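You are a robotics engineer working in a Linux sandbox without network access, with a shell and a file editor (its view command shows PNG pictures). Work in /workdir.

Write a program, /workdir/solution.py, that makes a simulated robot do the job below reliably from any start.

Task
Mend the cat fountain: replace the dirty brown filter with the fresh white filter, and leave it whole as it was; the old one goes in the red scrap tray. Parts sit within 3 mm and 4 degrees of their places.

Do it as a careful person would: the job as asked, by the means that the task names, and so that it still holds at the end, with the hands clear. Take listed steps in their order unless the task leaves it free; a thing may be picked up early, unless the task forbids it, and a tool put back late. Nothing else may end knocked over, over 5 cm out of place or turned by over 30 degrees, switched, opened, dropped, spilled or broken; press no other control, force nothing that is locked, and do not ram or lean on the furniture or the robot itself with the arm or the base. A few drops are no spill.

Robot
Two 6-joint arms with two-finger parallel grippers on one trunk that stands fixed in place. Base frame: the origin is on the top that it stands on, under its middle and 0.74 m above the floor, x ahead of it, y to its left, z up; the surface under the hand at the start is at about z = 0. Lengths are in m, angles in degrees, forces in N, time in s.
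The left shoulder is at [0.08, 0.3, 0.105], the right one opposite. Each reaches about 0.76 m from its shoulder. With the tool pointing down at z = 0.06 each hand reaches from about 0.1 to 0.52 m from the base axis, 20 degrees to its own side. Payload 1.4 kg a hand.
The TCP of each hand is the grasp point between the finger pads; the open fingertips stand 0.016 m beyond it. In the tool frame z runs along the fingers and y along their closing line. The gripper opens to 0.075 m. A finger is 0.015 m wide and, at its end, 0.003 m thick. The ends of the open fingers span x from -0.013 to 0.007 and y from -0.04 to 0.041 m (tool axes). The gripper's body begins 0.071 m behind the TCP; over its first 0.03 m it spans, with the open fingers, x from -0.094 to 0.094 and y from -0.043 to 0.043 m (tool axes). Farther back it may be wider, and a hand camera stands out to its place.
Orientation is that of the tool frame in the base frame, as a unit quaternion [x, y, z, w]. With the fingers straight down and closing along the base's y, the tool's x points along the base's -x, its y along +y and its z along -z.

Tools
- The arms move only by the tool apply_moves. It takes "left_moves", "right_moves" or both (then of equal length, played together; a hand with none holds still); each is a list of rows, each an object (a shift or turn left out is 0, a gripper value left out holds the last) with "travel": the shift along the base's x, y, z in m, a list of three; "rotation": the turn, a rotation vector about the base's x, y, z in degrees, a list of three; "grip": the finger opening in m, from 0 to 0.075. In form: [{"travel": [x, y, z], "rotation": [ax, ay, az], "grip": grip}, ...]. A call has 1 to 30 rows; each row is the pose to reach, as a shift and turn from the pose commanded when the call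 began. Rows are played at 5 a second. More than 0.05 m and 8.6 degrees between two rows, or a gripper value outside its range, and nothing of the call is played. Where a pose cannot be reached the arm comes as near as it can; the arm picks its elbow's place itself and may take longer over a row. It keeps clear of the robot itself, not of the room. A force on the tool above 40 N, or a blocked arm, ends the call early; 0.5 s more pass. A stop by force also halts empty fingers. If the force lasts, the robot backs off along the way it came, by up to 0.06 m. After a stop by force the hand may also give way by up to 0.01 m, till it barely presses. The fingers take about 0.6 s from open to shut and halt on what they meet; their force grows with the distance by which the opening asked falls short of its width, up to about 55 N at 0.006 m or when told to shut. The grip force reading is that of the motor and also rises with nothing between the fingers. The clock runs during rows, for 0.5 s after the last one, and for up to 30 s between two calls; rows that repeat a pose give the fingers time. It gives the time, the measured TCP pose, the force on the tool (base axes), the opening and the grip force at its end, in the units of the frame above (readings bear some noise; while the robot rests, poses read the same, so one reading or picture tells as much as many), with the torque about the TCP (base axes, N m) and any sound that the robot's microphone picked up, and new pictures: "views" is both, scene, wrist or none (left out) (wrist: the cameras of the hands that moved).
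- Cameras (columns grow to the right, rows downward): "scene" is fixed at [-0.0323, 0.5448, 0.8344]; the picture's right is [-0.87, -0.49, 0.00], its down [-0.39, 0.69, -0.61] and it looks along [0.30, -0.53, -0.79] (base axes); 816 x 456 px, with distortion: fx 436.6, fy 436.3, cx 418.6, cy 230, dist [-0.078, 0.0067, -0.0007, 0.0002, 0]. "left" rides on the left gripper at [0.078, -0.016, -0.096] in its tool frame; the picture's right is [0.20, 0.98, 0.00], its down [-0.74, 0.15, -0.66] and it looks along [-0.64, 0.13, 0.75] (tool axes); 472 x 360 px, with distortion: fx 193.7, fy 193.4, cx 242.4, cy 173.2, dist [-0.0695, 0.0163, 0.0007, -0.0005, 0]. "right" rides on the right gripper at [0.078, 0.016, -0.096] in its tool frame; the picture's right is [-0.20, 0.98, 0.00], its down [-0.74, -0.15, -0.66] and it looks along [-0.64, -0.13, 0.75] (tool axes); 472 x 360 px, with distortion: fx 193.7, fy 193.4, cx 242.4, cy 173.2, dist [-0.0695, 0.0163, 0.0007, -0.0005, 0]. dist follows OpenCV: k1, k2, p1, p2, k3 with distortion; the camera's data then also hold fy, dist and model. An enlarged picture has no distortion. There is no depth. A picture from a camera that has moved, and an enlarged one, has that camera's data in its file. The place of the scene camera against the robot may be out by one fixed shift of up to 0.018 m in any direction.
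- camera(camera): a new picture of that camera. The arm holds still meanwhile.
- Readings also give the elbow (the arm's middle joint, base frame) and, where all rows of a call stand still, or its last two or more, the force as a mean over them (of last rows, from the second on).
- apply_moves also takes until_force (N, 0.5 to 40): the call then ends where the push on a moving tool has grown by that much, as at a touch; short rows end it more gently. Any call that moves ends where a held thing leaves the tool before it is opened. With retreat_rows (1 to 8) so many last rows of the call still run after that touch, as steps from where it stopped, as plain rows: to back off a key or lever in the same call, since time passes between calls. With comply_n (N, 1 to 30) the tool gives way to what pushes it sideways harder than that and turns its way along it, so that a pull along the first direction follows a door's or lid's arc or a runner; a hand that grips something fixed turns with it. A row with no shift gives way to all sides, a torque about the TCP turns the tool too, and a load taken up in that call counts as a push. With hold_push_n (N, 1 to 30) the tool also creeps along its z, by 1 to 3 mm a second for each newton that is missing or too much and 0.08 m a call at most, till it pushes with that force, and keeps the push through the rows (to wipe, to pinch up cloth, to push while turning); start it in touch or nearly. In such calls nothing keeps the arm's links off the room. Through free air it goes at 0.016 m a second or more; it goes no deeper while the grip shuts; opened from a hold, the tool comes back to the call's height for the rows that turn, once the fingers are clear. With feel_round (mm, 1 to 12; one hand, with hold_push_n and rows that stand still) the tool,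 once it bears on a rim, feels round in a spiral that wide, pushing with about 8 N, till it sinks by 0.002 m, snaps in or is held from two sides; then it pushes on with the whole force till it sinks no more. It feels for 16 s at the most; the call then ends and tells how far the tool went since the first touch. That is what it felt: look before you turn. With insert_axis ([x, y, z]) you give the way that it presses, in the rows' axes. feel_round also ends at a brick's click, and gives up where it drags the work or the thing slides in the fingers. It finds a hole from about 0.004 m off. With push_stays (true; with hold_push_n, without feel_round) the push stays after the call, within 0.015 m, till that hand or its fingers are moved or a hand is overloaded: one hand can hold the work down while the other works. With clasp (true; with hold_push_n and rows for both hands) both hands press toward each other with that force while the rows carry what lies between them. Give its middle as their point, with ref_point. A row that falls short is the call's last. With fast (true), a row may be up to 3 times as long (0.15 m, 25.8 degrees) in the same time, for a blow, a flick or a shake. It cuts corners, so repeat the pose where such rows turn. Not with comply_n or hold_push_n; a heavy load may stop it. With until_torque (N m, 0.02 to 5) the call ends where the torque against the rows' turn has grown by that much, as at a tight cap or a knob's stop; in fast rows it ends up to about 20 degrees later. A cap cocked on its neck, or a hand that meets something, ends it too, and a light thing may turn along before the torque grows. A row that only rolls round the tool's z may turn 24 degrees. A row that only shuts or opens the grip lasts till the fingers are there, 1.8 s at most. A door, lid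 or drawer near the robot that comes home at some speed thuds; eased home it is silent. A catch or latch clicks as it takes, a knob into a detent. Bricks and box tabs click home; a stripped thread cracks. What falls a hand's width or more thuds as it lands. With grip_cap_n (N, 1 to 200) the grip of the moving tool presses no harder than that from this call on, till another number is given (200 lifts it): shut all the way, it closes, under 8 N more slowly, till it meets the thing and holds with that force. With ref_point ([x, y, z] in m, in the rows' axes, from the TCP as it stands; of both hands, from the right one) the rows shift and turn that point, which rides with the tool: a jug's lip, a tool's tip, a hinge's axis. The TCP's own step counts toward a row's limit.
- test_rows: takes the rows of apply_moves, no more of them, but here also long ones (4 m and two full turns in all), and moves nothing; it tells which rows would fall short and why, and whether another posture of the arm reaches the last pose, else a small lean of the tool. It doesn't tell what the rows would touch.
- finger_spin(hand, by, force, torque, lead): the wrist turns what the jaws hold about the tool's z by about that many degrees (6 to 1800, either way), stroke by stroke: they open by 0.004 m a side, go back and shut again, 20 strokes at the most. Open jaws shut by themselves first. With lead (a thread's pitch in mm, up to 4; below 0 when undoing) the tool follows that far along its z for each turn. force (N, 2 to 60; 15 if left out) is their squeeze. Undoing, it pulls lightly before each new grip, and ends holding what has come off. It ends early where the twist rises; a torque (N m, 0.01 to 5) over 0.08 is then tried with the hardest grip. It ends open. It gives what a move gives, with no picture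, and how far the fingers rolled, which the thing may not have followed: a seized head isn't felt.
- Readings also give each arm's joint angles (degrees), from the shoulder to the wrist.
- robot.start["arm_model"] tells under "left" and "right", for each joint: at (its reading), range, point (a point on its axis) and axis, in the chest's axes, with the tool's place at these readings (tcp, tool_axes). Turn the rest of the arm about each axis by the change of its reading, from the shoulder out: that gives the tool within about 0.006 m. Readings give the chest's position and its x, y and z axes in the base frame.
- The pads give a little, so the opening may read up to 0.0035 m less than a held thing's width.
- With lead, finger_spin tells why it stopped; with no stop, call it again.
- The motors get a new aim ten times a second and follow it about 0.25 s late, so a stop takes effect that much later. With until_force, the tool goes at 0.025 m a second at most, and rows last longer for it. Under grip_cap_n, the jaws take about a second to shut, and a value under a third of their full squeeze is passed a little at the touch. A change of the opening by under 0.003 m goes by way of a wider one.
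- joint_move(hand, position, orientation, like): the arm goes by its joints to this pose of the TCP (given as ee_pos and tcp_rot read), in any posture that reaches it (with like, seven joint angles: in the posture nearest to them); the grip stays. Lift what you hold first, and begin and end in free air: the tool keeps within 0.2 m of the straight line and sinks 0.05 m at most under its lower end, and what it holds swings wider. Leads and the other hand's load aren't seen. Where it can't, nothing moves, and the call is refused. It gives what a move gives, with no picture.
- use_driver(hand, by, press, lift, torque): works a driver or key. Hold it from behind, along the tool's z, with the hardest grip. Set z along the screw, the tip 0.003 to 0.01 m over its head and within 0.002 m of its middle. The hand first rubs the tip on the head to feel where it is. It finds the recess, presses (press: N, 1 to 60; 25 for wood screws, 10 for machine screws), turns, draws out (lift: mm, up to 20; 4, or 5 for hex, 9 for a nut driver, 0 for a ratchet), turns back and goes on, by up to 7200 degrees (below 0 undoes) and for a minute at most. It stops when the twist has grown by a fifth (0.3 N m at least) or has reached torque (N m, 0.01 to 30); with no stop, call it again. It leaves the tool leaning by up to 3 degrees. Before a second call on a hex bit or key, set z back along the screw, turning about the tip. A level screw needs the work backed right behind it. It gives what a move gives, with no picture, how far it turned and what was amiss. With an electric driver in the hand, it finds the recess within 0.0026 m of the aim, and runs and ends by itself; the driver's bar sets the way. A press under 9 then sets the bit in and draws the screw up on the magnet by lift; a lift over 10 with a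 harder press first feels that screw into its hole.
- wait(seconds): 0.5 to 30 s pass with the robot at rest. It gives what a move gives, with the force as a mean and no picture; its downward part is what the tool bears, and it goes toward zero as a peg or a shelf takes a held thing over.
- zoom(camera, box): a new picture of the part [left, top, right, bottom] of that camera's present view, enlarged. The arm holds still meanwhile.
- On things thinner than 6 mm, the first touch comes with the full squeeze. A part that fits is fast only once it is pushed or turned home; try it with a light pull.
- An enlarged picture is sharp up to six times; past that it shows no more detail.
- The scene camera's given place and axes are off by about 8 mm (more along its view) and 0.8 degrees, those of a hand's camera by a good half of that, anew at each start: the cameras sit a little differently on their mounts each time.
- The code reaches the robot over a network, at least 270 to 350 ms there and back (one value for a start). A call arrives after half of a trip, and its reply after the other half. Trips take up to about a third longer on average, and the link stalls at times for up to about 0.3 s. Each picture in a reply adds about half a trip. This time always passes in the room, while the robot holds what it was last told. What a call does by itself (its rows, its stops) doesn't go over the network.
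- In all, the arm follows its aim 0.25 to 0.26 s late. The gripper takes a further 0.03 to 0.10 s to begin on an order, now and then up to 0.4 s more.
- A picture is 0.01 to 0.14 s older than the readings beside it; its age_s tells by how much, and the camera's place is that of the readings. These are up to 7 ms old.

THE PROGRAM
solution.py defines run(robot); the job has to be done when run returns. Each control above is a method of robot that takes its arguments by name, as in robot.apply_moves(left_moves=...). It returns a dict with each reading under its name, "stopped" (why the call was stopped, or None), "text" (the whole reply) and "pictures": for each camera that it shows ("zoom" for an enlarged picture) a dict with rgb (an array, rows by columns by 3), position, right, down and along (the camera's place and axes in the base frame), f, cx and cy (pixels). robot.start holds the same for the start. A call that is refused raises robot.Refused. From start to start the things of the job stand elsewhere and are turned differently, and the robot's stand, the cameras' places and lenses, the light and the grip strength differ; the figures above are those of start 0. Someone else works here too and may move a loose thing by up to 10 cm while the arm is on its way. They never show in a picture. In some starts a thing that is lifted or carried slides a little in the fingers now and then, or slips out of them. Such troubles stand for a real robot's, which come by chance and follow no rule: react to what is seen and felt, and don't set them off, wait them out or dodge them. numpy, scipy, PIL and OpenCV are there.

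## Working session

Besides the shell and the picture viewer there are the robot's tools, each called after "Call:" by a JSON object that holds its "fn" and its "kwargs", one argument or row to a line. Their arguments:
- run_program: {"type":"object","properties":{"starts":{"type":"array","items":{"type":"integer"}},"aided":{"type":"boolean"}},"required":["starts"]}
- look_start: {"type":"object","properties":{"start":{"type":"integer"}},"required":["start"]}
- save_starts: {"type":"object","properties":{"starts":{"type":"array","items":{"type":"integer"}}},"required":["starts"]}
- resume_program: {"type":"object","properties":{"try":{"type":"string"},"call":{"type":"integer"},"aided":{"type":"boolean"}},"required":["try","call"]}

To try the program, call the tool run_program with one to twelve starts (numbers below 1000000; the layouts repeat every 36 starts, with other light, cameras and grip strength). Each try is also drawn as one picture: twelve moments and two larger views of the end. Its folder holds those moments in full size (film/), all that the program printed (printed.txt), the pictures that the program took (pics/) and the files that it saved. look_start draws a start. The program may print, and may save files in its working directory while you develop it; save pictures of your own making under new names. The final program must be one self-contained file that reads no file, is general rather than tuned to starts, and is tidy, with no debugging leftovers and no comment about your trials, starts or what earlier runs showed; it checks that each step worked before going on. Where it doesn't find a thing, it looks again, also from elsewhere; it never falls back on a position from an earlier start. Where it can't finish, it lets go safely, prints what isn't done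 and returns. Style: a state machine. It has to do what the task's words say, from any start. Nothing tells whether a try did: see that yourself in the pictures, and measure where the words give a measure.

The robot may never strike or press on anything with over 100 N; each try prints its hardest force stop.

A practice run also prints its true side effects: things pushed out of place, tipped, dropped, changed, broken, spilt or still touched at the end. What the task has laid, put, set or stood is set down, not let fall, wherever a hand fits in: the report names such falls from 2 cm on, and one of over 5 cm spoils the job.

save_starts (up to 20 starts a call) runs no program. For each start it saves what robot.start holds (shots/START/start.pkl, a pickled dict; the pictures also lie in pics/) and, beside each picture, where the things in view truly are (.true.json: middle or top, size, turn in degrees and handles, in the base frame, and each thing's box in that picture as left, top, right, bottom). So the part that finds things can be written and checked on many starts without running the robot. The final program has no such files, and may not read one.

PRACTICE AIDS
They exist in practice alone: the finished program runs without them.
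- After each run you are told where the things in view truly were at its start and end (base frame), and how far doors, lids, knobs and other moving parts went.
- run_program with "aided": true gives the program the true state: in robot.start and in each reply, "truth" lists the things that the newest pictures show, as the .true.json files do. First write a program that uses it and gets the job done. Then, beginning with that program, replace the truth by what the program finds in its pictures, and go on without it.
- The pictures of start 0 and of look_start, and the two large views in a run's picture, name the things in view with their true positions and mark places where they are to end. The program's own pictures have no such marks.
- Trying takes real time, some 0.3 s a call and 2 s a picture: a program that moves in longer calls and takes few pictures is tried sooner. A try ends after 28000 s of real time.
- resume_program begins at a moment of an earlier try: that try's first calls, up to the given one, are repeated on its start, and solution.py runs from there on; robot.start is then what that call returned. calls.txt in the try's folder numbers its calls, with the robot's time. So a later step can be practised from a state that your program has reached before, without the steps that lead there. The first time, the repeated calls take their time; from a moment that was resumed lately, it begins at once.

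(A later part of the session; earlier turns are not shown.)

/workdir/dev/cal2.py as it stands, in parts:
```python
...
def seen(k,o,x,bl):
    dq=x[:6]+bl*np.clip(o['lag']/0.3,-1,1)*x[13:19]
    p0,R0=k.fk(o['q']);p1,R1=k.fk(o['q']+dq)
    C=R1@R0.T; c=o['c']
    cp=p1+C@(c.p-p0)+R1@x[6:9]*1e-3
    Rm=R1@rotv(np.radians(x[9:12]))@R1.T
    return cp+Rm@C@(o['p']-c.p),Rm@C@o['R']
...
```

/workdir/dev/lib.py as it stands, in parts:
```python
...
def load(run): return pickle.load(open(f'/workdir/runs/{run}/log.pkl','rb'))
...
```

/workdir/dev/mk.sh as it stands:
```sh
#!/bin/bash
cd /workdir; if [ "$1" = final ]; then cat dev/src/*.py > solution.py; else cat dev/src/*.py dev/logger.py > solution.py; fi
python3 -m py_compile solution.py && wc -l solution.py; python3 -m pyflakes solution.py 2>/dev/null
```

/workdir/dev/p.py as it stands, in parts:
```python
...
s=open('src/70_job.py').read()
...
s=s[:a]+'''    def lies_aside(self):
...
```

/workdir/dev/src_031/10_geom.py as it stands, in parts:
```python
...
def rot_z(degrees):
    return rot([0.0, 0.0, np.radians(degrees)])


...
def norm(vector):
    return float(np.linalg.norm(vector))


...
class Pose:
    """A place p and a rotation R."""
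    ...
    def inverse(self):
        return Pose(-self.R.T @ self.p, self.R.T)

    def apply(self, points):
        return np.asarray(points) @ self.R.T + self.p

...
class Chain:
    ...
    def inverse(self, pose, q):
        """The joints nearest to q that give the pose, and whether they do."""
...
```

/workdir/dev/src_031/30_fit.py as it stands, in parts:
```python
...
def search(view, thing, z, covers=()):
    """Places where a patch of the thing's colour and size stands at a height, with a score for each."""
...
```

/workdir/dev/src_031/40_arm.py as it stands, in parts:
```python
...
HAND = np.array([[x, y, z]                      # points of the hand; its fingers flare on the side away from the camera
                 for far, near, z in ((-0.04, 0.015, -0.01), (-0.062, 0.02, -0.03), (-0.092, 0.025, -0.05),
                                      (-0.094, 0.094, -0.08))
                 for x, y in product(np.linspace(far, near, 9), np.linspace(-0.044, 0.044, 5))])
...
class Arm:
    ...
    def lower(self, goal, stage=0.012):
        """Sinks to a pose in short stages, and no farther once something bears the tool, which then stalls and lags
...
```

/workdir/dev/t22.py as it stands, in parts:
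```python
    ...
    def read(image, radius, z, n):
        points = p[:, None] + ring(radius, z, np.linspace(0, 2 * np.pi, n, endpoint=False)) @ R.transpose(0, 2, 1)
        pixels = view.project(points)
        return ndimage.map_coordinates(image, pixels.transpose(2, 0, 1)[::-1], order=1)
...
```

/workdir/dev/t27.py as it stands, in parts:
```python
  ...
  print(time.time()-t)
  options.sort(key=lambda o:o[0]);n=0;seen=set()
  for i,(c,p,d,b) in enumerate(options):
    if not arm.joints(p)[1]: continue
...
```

Call:
{"fn": "run_program", "kwargs": {
  "starts": [206,1000,1001,1002,1003,1004,1005,1006,1007,1008,1009,1010],
  "aided": true
}}

```text
start 206: the program ran to its end; ended at 632 s after 432 calls; force stops 0; side effects: none; picture: runs/035_start206/film.png
truly, at the start (base frame, m): fountain basin middle [0.264, 0.054, 0.063], turned -95.0 degrees; fresh white filter middle [0.318, -0.22, 0.013], turned -172.0 degrees; blue fountain dish middle [0.264, 0.054, 0.095], turned -95.0 degrees; daisy spout middle [0.264, 0.054, 0.13], turned -95.0 degrees; scrap tray top [0.235, 0.324, 0.004], turned -71.0 degrees; red scrap tray middle [0.235, 0.324, 0.013], turned -71.0 degrees; leaflet middle [0.577, 0.176, 0.133], turned -76.0 degrees; can of pet food middle [0.65, 0.63, 0.055], turned -82.0 degrees
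truly, at the end (base frame, m): fountain basin middle [0.264, 0.054, 0.063], turned -95.0 degrees; blue fountain dish middle [0.263, 0.054, 0.095], turned -96.0 degrees; daisy spout middle [0.264, 0.054, 0.13], turned -95.0 degrees; dirty brown filter middle [0.234, 0.326, 0.017], turned -10.0 degrees; scrap tray top [0.235, 0.325, 0.004], turned -71.0 degrees; red scrap tray middle [0.235, 0.325, 0.013], turned -71.0 degrees; leaflet middle [0.577, 0.176, 0.133], turned -76.0 degrees
The fountain is whole, with the fresh filter in it; the dirty one lies in the tray.

start 1000: the program ran to its end; ended at 592 s after 374 calls; force stops 0; side effects: none; picture: runs/035_start1000/film.png
truly, at the start (base frame, m): fountain basin middle [0.245, 0.063, 0.063], turned -82.0 degrees; fresh white filter middle [0.228, -0.143, 0.013], turned -12.0 degrees; blue fountain dish middle [0.245, 0.063, 0.095], turned -82.0 degrees; daisy spout middle [0.245, 0.063, 0.13], turned -82.0 degrees; scrap tray top [0.283, 0.281, 0.004], turned -87.0 degrees; red scrap tray middle [0.283, 0.281, 0.013], turned -87.0 degrees; leaflet middle [0.539, 0.157, 0.133], turned -97.0 degrees; can of pet food middle [0.65, 0.63, 0.055], turned -82.0 degrees
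truly, at the end (base frame, m): fountain basin middle [0.245, 0.063, 0.063], turned -82.0 degrees; blue fountain dish middle [0.244, 0.063, 0.095], turned -83.0 degrees; daisy spout middle [0.245, 0.063, 0.13], turned -83.0 degrees; dirty brown filter middle [0.283, 0.281, 0.017], turned -35.0 degrees; scrap tray top [0.283, 0.281, 0.004], turned -87.0 degrees; red scrap tray middle [0.283, 0.281, 0.013], turned -87.0 degrees; leaflet middle [0.539, 0.157, 0.133], turned -97.0 degrees
The fountain is whole, with the fresh filter in it; the dirty one lies in the tray.

start 1001: the program ran to its end; ended at 648 s after 410 calls; force stops 0; side effects: none; picture: runs/035_start1001/film.png
truly, at the start (base frame, m): fountain basin middle [0.314, 0.013, 0.063], turned -92.0 degrees; fresh white filter middle [0.439, -0.253, 0.013], turned -3.0 degrees; blue fountain dish middle [0.314, 0.013, 0.095], turned -92.0 degrees; daisy spout middle [0.314, 0.013, 0.13], turned -92.0 degrees; scrap tray top [0.274, 0.334, 0.004], turned -68.0 degrees; red scrap tray middle [0.274, 0.334, 0.013], turned -68.0 degrees; leaflet middle [0.582, 0.161, 0.133], turned -105.0 degrees; can of pet food middle [0.65, 0.63, 0.055], turned -82.0 degrees
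truly, at the end (base frame, m): fountain basin middle [0.314, 0.013, 0.063], turned -92.0 degrees; blue fountain dish middle [0.313, 0.013, 0.095], turned -93.0 degrees; daisy spout middle [0.314, 0.013, 0.13], turned -93.0 degrees; dirty brown filter middle [0.274, 0.334, 0.017], turned -33.0 degrees; scrap tray top [0.275, 0.334, 0.004], turned -69.0 degrees; red scrap tray middle [0.275, 0.334, 0.013], turned -69.0 degrees; leaflet middle [0.582, 0.161, 0.133], turned -105.0 degrees
GRASP: the fresh filter has moved
The fountain is whole, with the fresh filter in it; the dirty one lies in the tray.

start 1002: the program ran to its end; ended at 627 s after 391 calls; force stops 0; side effects: none; picture: runs/035_start1002/film.png
truly, at the start (base frame, m): fountain basin middle [0.271, 0.039, 0.063], turned -77.0 degrees; fresh white filter middle [0.307, -0.196, 0.013], turned 78.0 degrees; blue fountain dish middle [0.271, 0.039, 0.095], turned -77.0 degrees; daisy spout middle [0.271, 0.039, 0.13], turned -77.0 degrees; scrap tray top [0.26, 0.343, 0.004], turned -126.0 degrees; red scrap tray middle [0.26, 0.343, 0.013], turned -126.0 degrees; leaflet middle [0.567, 0.108, 0.133], turned -104.0 degrees
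truly, at the end (base frame, m): fountain basin middle [0.271, 0.039, 0.063], turned -77.0 degrees; blue fountain dish middle [0.27, 0.04, 0.095], turned -77.0 degrees; daisy spout middle [0.271, 0.039, 0.13], turned -76.0 degrees; dirty brown filter middle [0.259, 0.344, 0.017], turned -2.0 degrees; scrap tray top [0.26, 0.344, 0.004], turned -126.0 degrees; red scrap tray middle [0.26, 0.344, 0.013], turned -126.0 degrees; leaflet middle [0.567, 0.108, 0.133], turned -104.0 degrees
The fountain is whole, with the fresh filter in it; the dirty one lies in the tray.

start 1003: the program ran to its end; ended at 653 s after 454 calls; force stops 0; side effects: none; picture: runs/035_start1003/film.png
truly, at the start (base frame, m): fountain basin middle [0.374, 0.211, 0.063], turned -120.0 degrees; fresh white filter middle [0.208, 0.078, 0.013], turned -139.0 degrees; blue fountain dish middle [0.374, 0.211, 0.095], turned -120.0 degrees; daisy spout middle [0.374, 0.211, 0.13], turned -120.0 degrees; scrap tray top [0.518, 0.462, 0.004], turned -158.0 degrees; red scrap tray middle [0.518, 0.462, 0.013], turned -158.0 degrees; leaflet middle [0.677, 0.094, 0.133], turned -148.0 degrees
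truly, at the end (base frame, m): fountain basin middle [0.374, 0.211, 0.063], turned -120.0 degrees; blue fountain dish middle [0.374, 0.212, 0.095], turned -120.0 degrees; daisy spout middle [0.374, 0.211, 0.13], turned -121.0 degrees; dirty brown filter middle [0.518, 0.465, 0.017], turned -83.0 degrees; scrap tray top [0.519, 0.462, 0.004], turned -158.0 degrees; red scrap tray middle [0.519, 0.462, 0.013], turned -158.0 degrees
The fountain is whole, with the fresh filter in it; the dirty one lies in the tray.

start 1004: the program ran to its end; ended at 622 s after 392 calls; force stops 0; side effects: none; picture: runs/035_start1004/film.png
truly, at the start (base frame, m): fountain basin middle [0.356, 0.193, 0.063], turned -84.0 degrees; fresh white filter middle [0.132, 0.12, 0.013], turned -115.0 degrees; blue fountain dish middle [0.356, 0.193, 0.095], turned -84.0 degrees; daisy spout middle [0.356, 0.193, 0.13], turned -84.0 degrees; scrap tray top [0.237, 0.442, 0.004], turned -100.0 degrees; red scrap tray middle [0.237, 0.442, 0.013], turned -100.0 degrees; leaflet middle [0.613, 0.109, 0.133], turned -90.0 degrees
truly, at the end (base frame, m): fountain basin middle [0.356, 0.193, 0.063], turned -84.0 degrees; blue fountain dish middle [0.355, 0.193, 0.095], turned -84.0 degrees; daisy spout middle [0.356, 0.193, 0.13], turned -83.0 degrees; dirty brown filter middle [0.239, 0.444, 0.017], turned -29.0 degrees; scrap tray top [0.237, 0.442, 0.004], turned -100.0 degrees; red scrap tray middle [0.237, 0.442, 0.013], turned -100.0 degrees; leaflet middle [0.613, 0.109, 0.133], turned -90.0 degrees
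The fountain is whole, with the fresh filter in it; the dirty one lies in the tray.

start 1005: the program ran to its end; ended at 612 s after 401 calls; force stops 0; side effects: none; picture: runs/035_start1005/film.png
truly, at the start (base frame, m): fountain basin middle [0.214, -0.001, 0.063], turned -58.0 degrees; fresh white filter middle [0.226, -0.246, 0.013], turned -114.0 degrees; blue fountain dish middle [0.214, -0.001, 0.095], turned -58.0 degrees; daisy spout middle [0.214, -0.001, 0.13], turned -58.0 degrees; scrap tray top [0.256, 0.264, 0.004], turned -74.0 degrees; red scrap tray middle [0.256, 0.264, 0.013], turned -74.0 degrees; leaflet middle [0.564, -0.104, 0.133], turned -72.0 degrees; can of pet food middle [0.65, 0.58, 0.055], turned -82.0 degrees
truly, at the end (base frame, m): fountain basin middle [0.214, -0.001, 0.063], turned -58.0 degrees; blue fountain dish middle [0.214, -0.001, 0.095], turned -58.0 degrees; daisy spout middle [0.214, -0.001, 0.13], turned -59.0 degrees; dirty brown filter middle [0.255, 0.264, 0.017], turned 2.0 degrees; scrap tray top [0.256, 0.264, 0.004], turned -74.0 degrees; red scrap tray middle [0.256, 0.264, 0.013], turned -74.0 degrees; leaflet middle [0.564, -0.104, 0.133], turned -72.0 degrees
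The fountain is whole, with the fresh filter in it; the dirty one lies in the tray.

start 1006: the program ran to its end; ended at 647 s after 419 calls; force stops 0; side effects: none; picture: runs/035_start1006/film.png
truly, at the start (base frame, m): fountain basin middle [0.33, -0.032, 0.063], turned -145.0 degrees; fresh white filter middle [0.324, -0.276, 0.013], turned 140.0 degrees; blue fountain dish middle [0.33, -0.032, 0.095], turned -145.0 degrees; daisy spout middle [0.33, -0.032, 0.13], turned -145.0 degrees; scrap tray top [0.297, 0.246, 0.004], turned -103.0 degrees; red scrap tray middle [0.297, 0.246, 0.013], turned -103.0 degrees; leaflet middle [0.582, 0.052, 0.133], turned -90.0 degrees; can of pet food middle [0.65, 0.58, 0.055], turned -82.0 degrees
truly, at the end (base frame, m): fountain basin middle [0.33, -0.032, 0.063], turned -145.0 degrees; blue fountain dish middle [0.331, -0.031, 0.095], turned -145.0 degrees; daisy spout middle [0.33, -0.032, 0.13], turned -145.0 degrees; dirty brown filter middle [0.296, 0.248, 0.017], turned -106.0 degrees; scrap tray top [0.297, 0.246, 0.004], turned -103.0 degrees; red scrap tray middle [0.297, 0.246, 0.013], turned -103.0 degrees; leaflet middle [0.582, 0.052, 0.133], turned -90.0 degrees
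SET_DOWN: the right arm was stopped (stopped in row 2 (right hand): the held thing left the tool; the commanded pose is now the measured one)
CARRY: the right arm was stopped (stopped in row 22 (right hand): the held thing left the tool; the commanded pose is now the measured one)
The fountain is whole, with the fresh filter in it; the dirty one lies in the tray.

start 1007: the program ran to its end; ended at 652 s after 433 calls; force stops 0; side effects: none; picture: runs/035_start1007/film.png
truly, at the start (base frame, m): fountain basin middle [0.238, 0.007, 0.063], turned -97.0 degrees; fresh white filter middle [0.241, -0.275, 0.013], turned 66.0 degrees; blue fountain dish middle [0.238, 0.007, 0.095], turned -97.0 degrees; daisy spout middle [0.238, 0.007, 0.13], turned -97.0 degrees; scrap tray top [0.243, 0.252, 0.004], turned -97.0 degrees; red scrap tray middle [0.243, 0.252, 0.013], turned -97.0 degrees; leaflet middle [0.527, 0.064, 0.133], turned -98.0 degrees; can of pet food middle [0.65, 0.58, 0.055], turned -82.0 degrees
truly, at the end (base frame, m): fountain basin middle [0.237, 0.007, 0.063], turned -97.0 degrees; blue fountain dish middle [0.236, 0.007, 0.095], turned -97.0 degrees; daisy spout middle [0.237, 0.007, 0.13], turned -97.0 degrees; dirty brown filter middle [0.243, 0.254, 0.017], turned -29.0 degrees; scrap tray top [0.243, 0.252, 0.004], turned -97.0 degrees; red scrap tray middle [0.243, 0.252, 0.013], turned -97.0 degrees; leaflet middle [0.527, 0.064, 0.133], turned -98.0 degrees
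The fountain is whole, with the fresh filter in it; the dirty one lies in the tray.

start 1008: the program ran to its end; ended at 564 s after 351 calls; force stops 0; side effects: none; picture: runs/035_start1008/film.png
truly, at the start (base frame, m): fountain basin middle [0.285, -0.052, 0.063], turned -140.0 degrees; fresh white filter middle [0.374, -0.279, 0.013], turned -178.0 degrees; blue fountain dish middle [0.285, -0.052, 0.095], turned -140.0 degrees; daisy spout middle [0.285, -0.052, 0.13], turned -140.0 degrees; scrap tray top [0.267, 0.284, 0.004], turned -68.0 degrees; red scrap tray middle [0.267, 0.284, 0.013], turned -68.0 degrees; leaflet middle [0.622, 0.014, 0.133], turned -88.0 degrees; can of pet food middle [0.65, 0.58, 0.055], turned -82.0 degrees
truly, at the end (base frame, m): fountain basin middle [0.285, -0.052, 0.063], turned -140.0 degrees; blue fountain dish middle [0.284, -0.051, 0.095], turned -140.0 degrees; daisy spout middle [0.285, -0.052, 0.13], turned -140.0 degrees; dirty brown filter middle [0.267, 0.286, 0.017], turned -77.0 degrees; scrap tray top [0.267, 0.284, 0.004], turned -68.0 degrees; red scrap tray middle [0.267, 0.284, 0.013], turned -68.0 degrees
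The fountain is whole, with the fresh filter in it; the dirty one lies in the tray.

start 1009: the program ran to its end; ended at 587 s after 386 calls; force stops 0; side effects: none; picture: runs/035_start1009/film.png
truly, at the start (base frame, m): fountain basin middle [0.306, -0.006, 0.063], turned -64.0 degrees; fresh white filter middle [0.26, -0.307, 0.013], turned 177.0 degrees; blue fountain dish middle [0.306, -0.006, 0.095], turned -64.0 degrees; daisy spout middle [0.306, -0.006, 0.13], turned -64.0 degrees; scrap tray top [0.326, 0.287, 0.004], turned -93.0 degrees; red scrap tray middle [0.326, 0.287, 0.013], turned -93.0 degrees; leaflet middle [0.634, 0.024, 0.133], turned -90.0 degrees; can of pet food middle [0.65, 0.58, 0.055], turned -82.0 degrees
truly, at the end (base frame, m): fountain basin middle [0.306, -0.006, 0.063], turned -64.0 degrees; blue fountain dish middle [0.306, -0.006, 0.095], turned -65.0 degrees; daisy spout middle [0.306, -0.006, 0.13], turned -65.0 degrees; dirty brown filter middle [0.325, 0.289, 0.017], turned -13.0 degrees; scrap tray top [0.326, 0.288, 0.004], turned -93.0 degrees; red scrap tray middle [0.326, 0.288, 0.013], turned -93.0 degrees
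The fountain is whole, with the fresh filter in it; the dirty one lies in the tray.

start 1010: the program ran to its end; ended at 631 s after 405 calls; force stops 0; side effects: none; picture: runs/035_start1010/film.png
truly, at the start (base frame, m): fountain basin middle [0.235, 0.0, 0.063], turned -84.0 degrees; fresh white filter middle [0.397, -0.202, 0.013], turned -127.0 degrees; blue fountain dish middle [0.235, 0.0, 0.095], turned -84.0 degrees; daisy spout middle [0.235, 0.0, 0.13], turned -84.0 degrees; scrap tray top [0.262, 0.26, 0.004], turned -56.0 degrees; red scrap tray middle [0.262, 0.26, 0.013], turned -56.0 degrees; leaflet middle [0.609, 0.079, 0.133], turned -90.0 degrees; can of pet food middle [0.65, 0.58, 0.055], turned -82.0 degrees
truly, at the end (base frame, m): fountain basin middle [0.235, 0.0, 0.063], turned -84.0 degrees; blue fountain dish middle [0.234, 0.0, 0.095], turned -84.0 degrees; daisy spout middle [0.235, 0.0, 0.13], turned -84.0 degrees; dirty brown filter middle [0.262, 0.259, 0.017], turned -24.0 degrees; scrap tray top [0.263, 0.261, 0.004], turned -56.0 degrees; red scrap tray middle [0.263, 0.261, 0.013], turned -56.0 degrees; leaflet middle [0.609, 0.079, 0.133], turned -90.0 degrees
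The fountain is whole, with the fresh filter in it; the dirty one lies in the tray.
```

View /workdir/runs/032_start211/film.png

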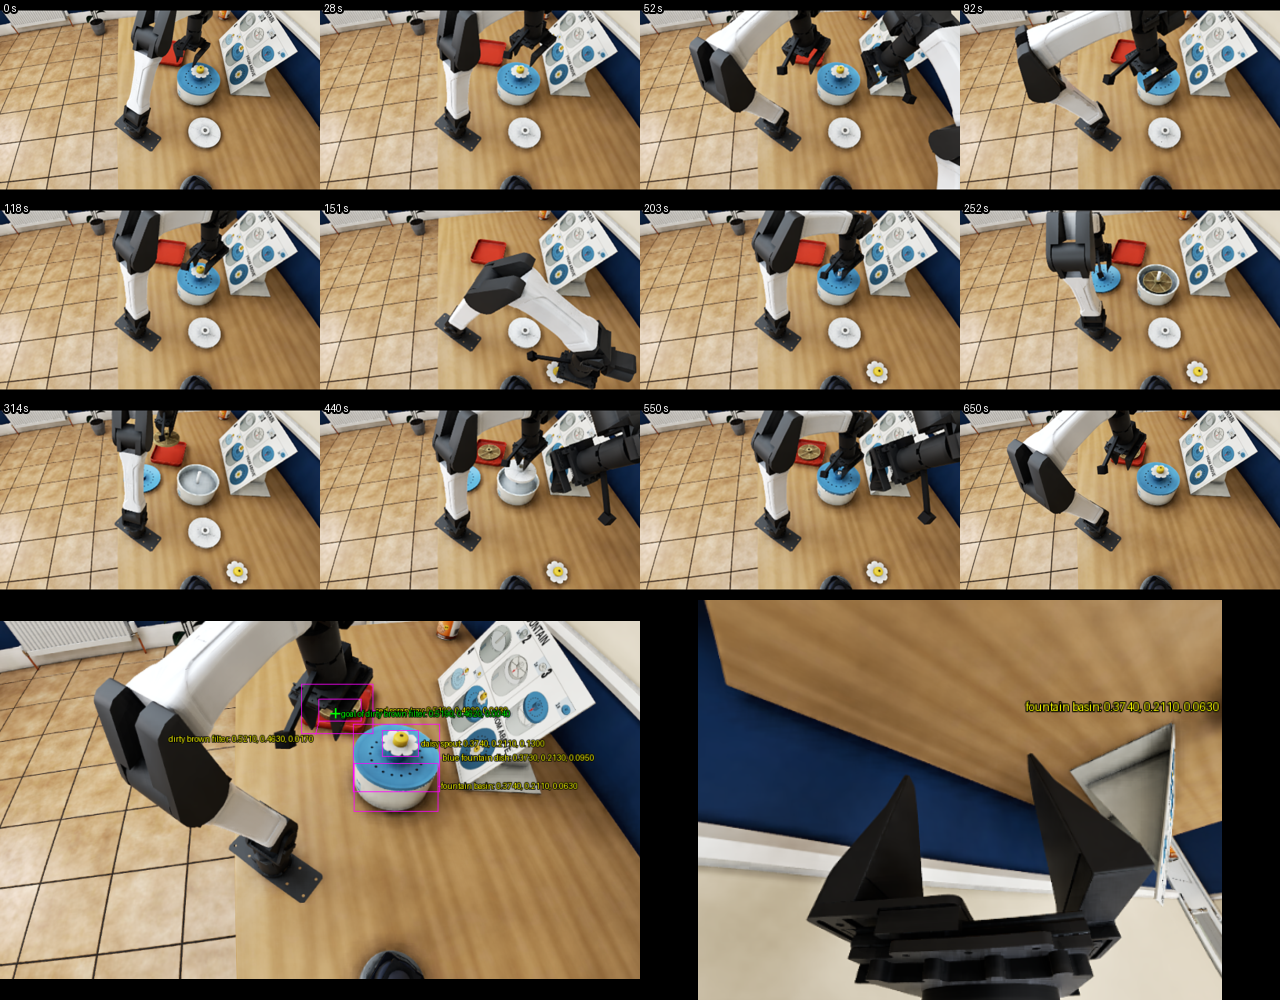

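```bash
cd /workdir/dev; cat > near.py <<'P'
import glob, re, sys, os
from collections import Counter
for pre in sys.argv[1:]:
  for d in sorted(glob.glob('/workdir/runs/%s_start*' % pre)):
    state = ''; C = Counter(); views = {}; worst = 0
    for line in open(d + '/log.txt'):
        m = re.match(r"([A-Z_]+) (\('(\w+)|\[\])", line)
        if m: state = m[1].lower() + ':' + (m[3] or '')[:3]; continue
        m = re.match(r'\s+#(\d+) \w ([\w ]+?)~?: (None)?', line)
        if m: k = (m[1], m[2], state); views[k] = views.get(k, False) or not m[3]
        if line.startswith('   lower') and state.startswith('thread'): C['try ' + state] += 1
        if line.startswith('   force'): C['press'] += 1
        if line.startswith('   test'): C['test'] += 1
        if 'out of reach' in line and '!!' in line: C['oor ' + state] += 1
        m = re.search(r'worst (\S+)', line)
        if m: worst = max(worst, float(m[1]))
    miss = Counter('%s@%s' % (k[1][:5], k[2]) for k, ok in views.items() if not ok)
    print(os.path.basename(d)[4:], worst, {k: v for k, v in C.items() if v > 1 or k.startswith('oor')}, dict(miss))
P
python3 near.py 031 035
```

```text
start140 2.0 {} {'fresh@survey:dai': 1}
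start141 2.2 {'test': 13} {'dish@calibrate:dai': 1, 'fresh@survey:dai': 1}
start142 2.0 {} {'dish@calibrate:dai': 2, 'fresh@survey:dai': 1}
start143 3.9 {'test': 12} {'dish@calibrate:dai': 3, 'fresh@survey:dai': 1}
start144 1.9 {'test': 4} {'dish@calibrate:dai': 1, 'daisy@find:dai': 12}
start145 3.0 {'test': 2} {'fresh@survey:dai': 1, 'daisy@find:dai': 1}
start146 2.7 {'test': 4} {'dish@calibrate:dai': 2}
start147 2.3 {} {'fresh@survey:dai': 1}
start148 3.1 {'test': 16, 'try thread:dai': 2} {'dish@calibrate:dai': 1, 'fresh@survey:dai': 1}
start149 2.7 {'try thread:dai': 2} {'fresh@survey:dai': 1}
start150 3.8 {'test': 8} {'dish@calibrate:dai': 2, 'fresh@survey:dai': 2, 'fresh@grasp:fre': 1, 'fresh@find:fre': 1}
start151 2.6 {} {'dish@calibrate:dai': 3, 'fresh@survey:dai': 1}
start1000 2.5 {} {'dish@calibrate:dai': 1, 'fresh@survey:dai': 1}
start1001 2.3 {} {'fresh@survey:dai': 2, 'fresh@grasp:fre': 1, 'fresh@find:fre': 1}
start1002 2.6 {'test': 4} {'dish@calibrate:dai': 2, 'fresh@survey:dai': 1, 'tray@aim:dir': 1}
start1003 2.9 {} {'fresh@survey:dai': 1}
start1004 1.9 {} {'fresh@survey:dai': 3}
start1005 2.8 {'test': 9} {'dish@calibrate:dai': 2, 'fresh@survey:dai': 1}
start1006 2.3 {} {'dish@calibrate:dai': 1, 'fresh@survey:dai': 1, 'daisy@find:dai': 2}
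start1007 3.5 {'test': 12} {'dish@calibrate:dai': 4, 'fresh@survey:dai': 1}
start1008 2.2 {'test': 4} {'dish@calibrate:dai': 1}
start1009 1.9 {'test': 2, 'try thread:fre': 2} {'fresh@survey:dai': 1}
start1010 2.5 {'test': 4} {'dish@calibrate:dai': 1, 'fresh@survey:dai': 1}
start206 3.3 {'test': 12} {'fresh@survey:dai': 1, 'tray@aim:dir': 1}
```

```bash
cd /workdir/dev; cat > t42.py <<'P'
exec(open('/workdir/dev/lib.py').read())
rows=[]
for d in sorted(glob.glob('/workdir/runs/0*_start*')):
    run=os.path.basename(d)
    if int(run[:3]) not in (18,19,20,31,35) or not os.path.exists(d+'/log.pkl'): continue
    L=load(run); obs={}
    for l in L:
        for n,t in (l.get('truth') or {}).items():
            if n in('leaflet','can of pet food'): obs.setdefault(n,t)
    for n,t in obs.items():
        B=Pose(t['centre'],rot_z(t['yaw'])); h=np.array(t['size'])/2; best=(9,)
        for l in L:
            T=Pose(l['tp'],l['tR']); pts=np.vstack([T.apply(np.vstack([HAND,[[0,0.04,0.016],[0,-0.04,0.016]]])),l['p']])
            g=np.linalg.norm(np.maximum(np.abs(B.inverse().apply(pts))-h,0),axis=1).min()
            if g<best[0]: best=(round(float(g),3),l['tag'],l['side'],(T.p*100).round().tolist())
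        rows.append((best,n,run,t['centre']))
for r in sorted(rows)[:14]: print(r)
print(len(rows))
P
python3 t42.py
```

```text
((0.0, '0 wake', 'left', [40.0, 29.0, 10.0]), 'leaflet', '031_start143', [0.527, 0.064, 0.133])
((0.0, '0 wake', 'left', [40.0, 29.0, 10.0]), 'leaflet', '035_start1007', [0.527, 0.064, 0.133])
((0.0, '0 wake', 'left', [40.0, 29.0, 11.0]), 'leaflet', '018_start12', [0.535, 0.126, 0.133])
((0.0, '0 wake', 'left', [40.0, 29.0, 11.0]), 'leaflet', '019_start114', [0.552, 0.117, 0.133])
((0.0, '0 wake', 'left', [40.0, 29.0, 11.0]), 'leaflet', '019_start120', [0.535, 0.126, 0.133])
((0.0, '0 wake', 'left', [40.0, 29.0, 11.0]), 'leaflet', '020_start134', [0.577, 0.176, 0.133])
((0.0, '0 wake', 'left', [40.0, 29.0, 11.0]), 'leaflet', '031_start142', [0.582, 0.052, 0.133])
((0.0, '0 wake', 'left', [40.0, 29.0, 11.0]), 'leaflet', '031_start150', [0.552, 0.117, 0.133])
((0.0, '0 wake', 'left', [40.0, 29.0, 11.0]), 'leaflet', '035_start1000', [0.539, 0.157, 0.133])
((0.0, '0 wake', 'left', [40.0, 29.0, 11.0]), 'leaflet', '035_start1006', [0.582, 0.052, 0.133])
((0.0, '0 wake', 'left', [40.0, 29.0, 11.0]), 'leaflet', '035_start206', [0.577, 0.176, 0.133])
((0.0, '0 wake', 'left', [40.0, 29.0, 12.0]), 'leaflet', '018_start23', [0.556, 0.076, 0.133])
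((0.0, '0 wake', 'left', [40.0, 29.0, 12.0]), 'leaflet', '020_start127', [0.519, 0.068, 0.133])
((0.0, '0 wake', 'left', [40.0, 29.0, 12.0]), 'leaflet', '020_start131', [0.556, 0.076, 0.133])
114
```

```bash
cd /workdir/dev; python3 - <<'P'
s=open('t42.py').read()
s=s.replace("for l in L:\n            T=","for l in L:\n            if 'wake' in l['tag']: continue\n            T=").replace("for r in sorted(rows)[:14]","seen=set()\nfor r in [r for r in sorted(rows) if tuple(r[3]) not in seen and not seen.add(tuple(r[3]))][:10]")
open('t42.py','w').write(s)
P
python3 t42.py
```

```text
((0.019, '108 grasp', 'right', [34.0, -30.0, 6.0]), 'leaflet', '019_start113', [0.526, -0.139, 0.133])
((0.02, '118 lift', 'right', [27.0, -35.0, 17.0]), 'leaflet', '020_start133', [0.482, -0.131, 0.133])
((0.027, '64 approach', 'right', [33.0, -19.0, 10.0]), 'leaflet', '020_start129', [0.554, -0.052, 0.133])
((0.035, '14 calibrate', 'right', [33.0, 4.0, 19.0]), 'leaflet', '020_start139', [0.677, 0.094, 0.133])
((0.04, '112 thread', 'left', [31.0, 2.0, 16.0]), 'leaflet', '035_start1001', [0.582, 0.161, 0.133])
((0.04, '15 calibrate', 'right', [30.0, -8.0, 19.0]), 'leaflet', '020_start127', [0.519, 0.068, 0.133])
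((0.043, '64 approach', 'right', [40.0, -23.0, 10.0]), 'leaflet', '020_start126', [0.618, -0.11, 0.133])
((0.051, '57 set_down', 'left', [32.0, 29.0, 9.0]), 'leaflet', '020_start131', [0.556, 0.076, 0.133])
((0.052, '18 calibrate', 'right', [30.0, -4.0, 19.0]), 'leaflet', '035_start1002', [0.567, 0.108, 0.133])
((0.054, '69 approach', 'right', [40.0, -20.0, 11.0]), 'leaflet', '035_start1010', [0.609, 0.079, 0.133])
114
```

```bash
cd /workdir/dev; rm -rf src_035; cp -r src src_035; ./mk.sh final; python3 lint.py; md5sum ../solution.py
```

```text
1650 solution.py
unused global run
undefined set()
6ee218c1f5be3dbc426b3969ac382cee  ../solution.py
```

Call:
{"fn": "run_program", "kwargs": {
  "starts": [2019,2020,2021,2022,2023,2024,2025,2026,2027,2028,2029,2030]
}}

```text
start 2019: the program ran to its end; ended at 641 s after 418 calls; force stops 0; side effects: none; picture: runs/036_start2019/film.png
truly, at the start (base frame, m): fountain basin middle [0.298, 0.027, 0.063], turned -97.0 degrees; fresh white filter middle [0.294, -0.253, 0.013], turned -120.0 degrees; blue fountain dish middle [0.298, 0.027, 0.095], turned -97.0 degrees; daisy spout middle [0.298, 0.027, 0.13], turned -97.0 degrees; scrap tray top [0.365, 0.263, 0.004], turned -95.0 degrees; red scrap tray middle [0.365, 0.263, 0.013], turned -95.0 degrees; leaflet middle [0.604, -0.009, 0.133], turned -95.0 degrees; can of pet food middle [0.65, 0.58, 0.055], turned -82.0 degrees
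truly, at the end (base frame, m): fountain basin middle [0.298, 0.027, 0.063], turned -97.0 degrees; blue fountain dish middle [0.297, 0.027, 0.095], turned -97.0 degrees; daisy spout middle [0.298, 0.027, 0.13], turned -97.0 degrees; dirty brown filter middle [0.365, 0.265, 0.017], turned -54.0 degrees; scrap tray top [0.365, 0.263, 0.004], turned -95.0 degrees; red scrap tray middle [0.365, 0.263, 0.013], turned -95.0 degrees
GRASP: the dish has moved
GRASP: the daisy has moved
The fountain is whole, with the fresh filter in it; the dirty one lies in the tray.

start 2020: the program ran to its end; ended at 661 s after 447 calls; force stops 0; side effects: none; picture: runs/036_start2020/film.png
truly, at the start (base frame, m): fountain basin middle [0.229, -0.016, 0.063], turned -136.0 degrees; fresh white filter middle [0.261, -0.299, 0.013], turned 50.0 degrees; blue fountain dish middle [0.229, -0.016, 0.095], turned -136.0 degrees; daisy spout middle [0.229, -0.016, 0.13], turned -136.0 degrees; scrap tray top [0.261, 0.296, 0.004], turned -115.0 degrees; red scrap tray middle [0.261, 0.296, 0.013], turned -115.0 degrees; leaflet middle [0.523, -0.132, 0.133], turned -86.0 degrees; can of pet food middle [0.65, 0.58, 0.055], turned -82.0 degrees
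truly, at the end (base frame, m): fountain basin middle [0.229, -0.016, 0.063], turned -136.0 degrees; blue fountain dish middle [0.228, -0.017, 0.095], turned -136.0 degrees; daisy spout middle [0.229, -0.016, 0.13], turned -137.0 degrees; dirty brown filter middle [0.261, 0.297, 0.017], turned -63.0 degrees; scrap tray top [0.261, 0.296, 0.004], turned -115.0 degrees; red scrap tray middle [0.261, 0.296, 0.013], turned -115.0 degrees; leaflet middle [0.523, -0.132, 0.133], turned -86.0 degrees
GRASP: the daisy has moved
The fountain is whole, with the fresh filter in it; the dirty one lies in the tray.

start 2021: the program ran to its end; ended at 594 s after 393 calls; force stops 0; side effects: none; picture: runs/036_start2021/film.png
truly, at the start (base frame, m): fountain basin middle [0.255, -0.065, 0.063], turned -85.0 degrees; fresh white filter middle [0.285, -0.424, 0.013], turned 66.0 degrees; blue fountain dish middle [0.255, -0.065, 0.095], turned -85.0 degrees; daisy spout middle [0.255, -0.065, 0.13], turned -85.0 degrees; scrap tray top [0.296, 0.152, 0.004], turned -95.0 degrees; leaflet middle [0.526, -0.139, 0.133], turned -88.0 degrees; red scrap tray middle [0.296, 0.152, 0.013], turned -95.0 degrees
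truly, at the end (base frame, m): fountain basin middle [0.255, -0.065, 0.063], turned -85.0 degrees; blue fountain dish middle [0.255, -0.067, 0.095], turned -85.0 degrees; daisy spout middle [0.255, -0.065, 0.13], turned -85.0 degrees; dirty brown filter middle [0.294, 0.152, 0.017], turned -56.0 degrees; scrap tray top [0.296, 0.152, 0.004], turned -95.0 degrees; red scrap tray middle [0.296, 0.152, 0.013], turned -95.0 degrees; leaflet middle [0.526, -0.139, 0.133], turned -88.0 degrees
The fountain is whole, with the fresh filter in it; the dirty one lies in the tray.

start 2022: the program ran to its end; ended at 742 s after 453 calls; force stops 0; side effects: none; picture: runs/036_start2022/film.png
truly, at the start (base frame, m): fountain basin middle [0.238, -0.059, 0.063], turned -70.0 degrees; fresh white filter middle [0.28, -0.316, 0.013], turned 145.0 degrees; blue fountain dish middle [0.238, -0.059, 0.095], turned -70.0 degrees; daisy spout middle [0.238, -0.059, 0.13], turned -70.0 degrees; scrap tray top [0.272, 0.274, 0.004], turned -115.0 degrees; red scrap tray middle [0.272, 0.274, 0.013], turned -115.0 degrees; leaflet middle [0.552, 0.117, 0.133], turned -80.0 degrees; can of pet food middle [0.65, 0.58, 0.055], turned -82.0 degrees
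truly, at the end (base frame, m): fountain basin middle [0.238, -0.059, 0.063], turned -70.0 degrees; blue fountain dish middle [0.237, -0.06, 0.095], turned -70.0 degrees; daisy spout middle [0.238, -0.059, 0.13], turned 20.0 degrees; dirty brown filter middle [0.273, 0.275, 0.017], turned -13.0 degrees; scrap tray top [0.272, 0.274, 0.004], turned -115.0 degrees; red scrap tray middle [0.272, 0.274, 0.013], turned -115.0 degrees; leaflet middle [0.552, 0.117, 0.133], turned -80.0 degrees
SET_DOWN: the right arm was stopped (stopped in row 2 (right hand): the held thing left the tool; the commanded pose is now the measured one)
CARRY: the right arm was stopped (stopped in row 30 (right hand): the held thing left the tool; the commanded pose is now the measured one)
The fountain is whole, with the fresh filter in it; the dirty one lies in the tray.

start 2023: the program ran to its end; ended at 727 s after 472 calls; force stops 0; side effects: none; picture: runs/036_start2023/film.png
truly, at the start (base frame, m): fountain basin middle [0.231, -0.033, 0.063], turned -84.0 degrees; fresh white filter middle [0.304, -0.261, 0.013], turned 76.0 degrees; blue fountain dish middle [0.231, -0.033, 0.095], turned -84.0 degrees; daisy spout middle [0.231, -0.033, 0.13], turned -84.0 degrees; scrap tray top [0.294, 0.297, 0.004], turned -120.0 degrees; red scrap tray middle [0.294, 0.297, 0.013], turned -120.0 degrees; leaflet middle [0.598, -0.006, 0.133], turned -83.0 degrees; can of pet food middle [0.65, 0.58, 0.055], turned -82.0 degrees
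truly, at the end (base frame, m): fountain basin middle [0.23, -0.032, 0.063], turned -84.0 degrees; blue fountain dish middle [0.23, -0.033, 0.095], turned -84.0 degrees; daisy spout middle [0.23, -0.032, 0.13], turned -39.0 degrees; dirty brown filter middle [0.294, 0.298, 0.017], turned -22.0 degrees; scrap tray top [0.294, 0.298, 0.004], turned -120.0 degrees; red scrap tray middle [0.294, 0.298, 0.013], turned -120.0 degrees
SET_DOWN: the right arm was stopped (stopped in row 1 (right hand): the held thing left the tool; the commanded pose is now the measured one)
GRASP: the daisy has moved
LIFT: the right arm was stopped (stopped in row 13 (right hand): the held thing left the tool; the commanded pose is now the measured one)
The fountain is whole, with the fresh filter in it; the dirty one lies in the tray.

start 2024: the program ran to its end; ended at 620 s after 381 calls; force stops 0; side effects: none; picture: runs/036_start2024/film.png
truly, at the start (base frame, m): fountain basin middle [0.219, -0.166, 0.063], turned -100.0 degrees; fresh white filter middle [0.245, -0.423, 0.013], turned 38.0 degrees; blue fountain dish middle [0.219, -0.166, 0.095], turned -100.0 degrees; daisy spout middle [0.219, -0.166, 0.13], turned -100.0 degrees; scrap tray top [0.18, 0.071, 0.004], turned -105.0 degrees; leaflet middle [0.582, -0.255, 0.133], turned -96.0 degrees; can of pet food middle [0.65, 0.38, 0.055], turned -82.0 degrees; red scrap tray middle [0.18, 0.071, 0.013], turned -105.0 degrees
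truly, at the end (base frame, m): fountain basin middle [0.219, -0.166, 0.063], turned -100.0 degrees; blue fountain dish middle [0.219, -0.166, 0.095], turned -100.0 degrees; daisy spout middle [0.219, -0.166, 0.13], turned -99.0 degrees; dirty brown filter middle [0.18, 0.069, 0.017], turned -68.0 degrees; scrap tray top [0.18, 0.071, 0.004], turned -105.0 degrees; red scrap tray middle [0.18, 0.071, 0.013], turned -105.0 degrees; leaflet middle [0.582, -0.255, 0.133], turned -96.0 degrees
The fountain is whole, with the fresh filter in it; the dirty one lies in the tray.

start 2025: the program ran to its end; ended at 672 s after 431 calls; force stops 0; side effects: none; picture: runs/036_start2025/film.png
truly, at the start (base frame, m): fountain basin middle [0.28, -0.06, 0.063], turned -46.0 degrees; fresh white filter middle [0.264, -0.339, 0.013], turned 99.0 degrees; blue fountain dish middle [0.28, -0.06, 0.095], turned -46.0 degrees; daisy spout middle [0.28, -0.06, 0.13], turned -46.0 degrees; scrap tray top [0.265, 0.231, 0.004], turned -86.0 degrees; red scrap tray middle [0.265, 0.231, 0.013], turned -86.0 degrees; leaflet middle [0.587, -0.052, 0.133], turned -92.0 degrees; can of pet food middle [0.65, 0.53, 0.055], turned -82.0 degrees
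truly, at the end (base frame, m): fountain basin middle [0.28, -0.06, 0.063], turned -46.0 degrees; blue fountain dish middle [0.281, -0.058, 0.095], turned -46.0 degrees; daisy spout middle [0.28, -0.06, 0.13], turned -45.0 degrees; dirty brown filter middle [0.265, 0.232, 0.017], turned 5.0 degrees; scrap tray top [0.265, 0.231, 0.004], turned -86.0 degrees; red scrap tray middle [0.265, 0.231, 0.013], turned -86.0 degrees; leaflet middle [0.587, -0.052, 0.133], turned -92.0 degrees
The fountain is whole, with the fresh filter in it; the dirty one lies in the tray.

start 2026: the program ran to its end; ended at 650 s after 422 calls; force stops 0; side effects: none; picture: runs/036_start2026/film.png
truly, at the start (base frame, m): fountain basin middle [0.296, 0.016, 0.063], turned -64.0 degrees; fresh white filter middle [0.27, -0.285, 0.013], turned -35.0 degrees; blue fountain dish middle [0.296, 0.016, 0.095], turned -64.0 degrees; daisy spout middle [0.296, 0.016, 0.13], turned -64.0 degrees; scrap tray top [0.257, 0.345, 0.004], turned -103.0 degrees; red scrap tray middle [0.257, 0.345, 0.013], turned -103.0 degrees; leaflet middle [0.579, -0.059, 0.133], turned -88.0 degrees; can of pet food middle [0.65, 0.63, 0.055], turned -82.0 degrees
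truly, at the end (base frame, m): fountain basin middle [0.296, 0.016, 0.063], turned -64.0 degrees; blue fountain dish middle [0.296, 0.016, 0.095], turned -64.0 degrees; daisy spout middle [0.296, 0.016, 0.13], turned -64.0 degrees; dirty brown filter middle [0.257, 0.346, 0.017], turned 8.0 degrees; scrap tray top [0.257, 0.345, 0.004], turned -103.0 degrees; red scrap tray middle [0.257, 0.345, 0.013], turned -103.0 degrees; leaflet middle [0.579, -0.059, 0.133], turned -88.0 degrees
The fountain is whole, with the fresh filter in it; the dirty one lies in the tray.

start 2027: the program ran to its end; ended at 627 s after 376 calls; force stops 0; side effects: none; picture: runs/036_start2027/film.png
truly, at the start (base frame, m): fountain basin middle [0.267, -0.004, 0.063], turned -71.0 degrees; fresh white filter middle [0.37, -0.262, 0.013], turned 113.0 degrees; blue fountain dish middle [0.267, -0.004, 0.095], turned -71.0 degrees; daisy spout middle [0.267, -0.004, 0.13], turned -71.0 degrees; scrap tray top [0.34, 0.283, 0.004], turned -90.0 degrees; red scrap tray middle [0.34, 0.283, 0.013], turned -90.0 degrees; leaflet middle [0.607, -0.102, 0.133], turned -84.0 degrees; can of pet food middle [0.65, 0.58, 0.055], turned -82.0 degrees
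truly, at the end (base frame, m): fountain basin middle [0.267, -0.004, 0.063], turned -71.0 degrees; blue fountain dish middle [0.268, -0.003, 0.095], turned -71.0 degrees; daisy spout middle [0.267, -0.004, 0.13], turned -71.0 degrees; dirty brown filter middle [0.34, 0.286, 0.017], turned -19.0 degrees; scrap tray top [0.34, 0.283, 0.004], turned -90.0 degrees; red scrap tray middle [0.34, 0.283, 0.013], turned -90.0 degrees; leaflet middle [0.607, -0.102, 0.133], turned -84.0 degrees
The fountain is whole, with the fresh filter in it; the dirty one lies in the tray.

start 2028: the program ran to its end; ended at 602 s after 392 calls; force stops 0; side effects: none; picture: runs/036_start2028/film.png
truly, at the start (base frame, m): fountain basin middle [0.2, 0.092, 0.063], turned -119.0 degrees; fresh white filter middle [0.168, -0.152, 0.013], turned 149.0 degrees; blue fountain dish middle [0.2, 0.092, 0.095], turned -119.0 degrees; daisy spout middle [0.2, 0.092, 0.13], turned -119.0 degrees; scrap tray top [0.251, 0.393, 0.004], turned -112.0 degrees; red scrap tray middle [0.251, 0.393, 0.013], turned -112.0 degrees; leaflet middle [0.535, 0.126, 0.133], turned -93.0 degrees
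truly, at the end (base frame, m): fountain basin middle [0.2, 0.092, 0.063], turned -119.0 degrees; blue fountain dish middle [0.198, 0.093, 0.095], turned -118.0 degrees; daisy spout middle [0.2, 0.092, 0.13], turned -119.0 degrees; dirty brown filter middle [0.25, 0.395, 0.017], turned -20.0 degrees; scrap tray top [0.251, 0.394, 0.004], turned -112.0 degrees; red scrap tray middle [0.251, 0.394, 0.013], turned -112.0 degrees; leaflet middle [0.535, 0.126, 0.133], turned -93.0 degrees
The fountain is whole, with the fresh filter in it; the dirty one lies in the tray.

start 2029: the program ran to its end; ended at 596 s after 389 calls; force stops 0; side effects: none; picture: runs/036_start2029/film.png
truly, at the start (base frame, m): fountain basin middle [0.341, 0.009, 0.063], turned -59.0 degrees; fresh white filter middle [0.252, -0.223, 0.013], turned -69.0 degrees; blue fountain dish middle [0.341, 0.009, 0.095], turned -59.0 degrees; daisy spout middle [0.341, 0.009, 0.13], turned -59.0 degrees; scrap tray top [0.275, 0.26, 0.004], turned -102.0 degrees; red scrap tray middle [0.275, 0.26, 0.013], turned -102.0 degrees; leaflet middle [0.615, 0.083, 0.133], turned -87.0 degrees; can of pet food middle [0.65, 0.58, 0.055], turned -82.0 degrees
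truly, at the end (base frame, m): fountain basin middle [0.341, 0.009, 0.063], turned -59.0 degrees; blue fountain dish middle [0.342, 0.009, 0.095], turned -59.0 degrees; daisy spout middle [0.341, 0.009, 0.13], turned -59.0 degrees; dirty brown filter middle [0.275, 0.261, 0.017], turned -25.0 degrees; scrap tray top [0.275, 0.26, 0.004], turned -102.0 degrees; red scrap tray middle [0.275, 0.26, 0.013], turned -102.0 degrees
The fountain is whole, with the fresh filter in it; the dirty one lies in the tray.

start 2030: the program ran to its end; ended at 613 s after 381 calls; force stops 0; side effects: none; picture: runs/036_start2030/film.png
truly, at the start (base frame, m): fountain basin middle [0.236, 0.003, 0.063], turned -88.0 degrees; fresh white filter middle [0.295, -0.227, 0.013], turned -171.0 degrees; blue fountain dish middle [0.236, 0.003, 0.095], turned -88.0 degrees; daisy spout middle [0.236, 0.003, 0.13], turned -88.0 degrees; scrap tray top [0.4, 0.265, 0.004], turned -115.0 degrees; red scrap tray middle [0.4, 0.265, 0.013], turned -115.0 degrees; leaflet middle [0.523, -0.131, 0.133], turned -83.0 degrees; can of pet food middle [0.65, 0.58, 0.055], turned -82.0 degrees
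truly, at the end (base frame, m): fountain basin middle [0.236, 0.003, 0.063], turned -88.0 degrees; blue fountain dish middle [0.236, 0.003, 0.095], turned -88.0 degrees; daisy spout middle [0.236, 0.003, 0.13], turned -88.0 degrees; dirty brown filter middle [0.401, 0.265, 0.017], turned -35.0 degrees; scrap tray top [0.4, 0.265, 0.004], turned -115.0 degrees; red scrap tray middle [0.4, 0.265, 0.013], turned -115.0 degrees; leaflet middle [0.523, -0.131, 0.133], turned -83.0 degrees
The fountain is whole, with the fresh filter in it; the dirty one lies in the tray.
```

Call:
{"fn": "run_program", "kwargs": {
  "starts": [17]
}}

```text
start 17: the simulator could not run this start; take another
```

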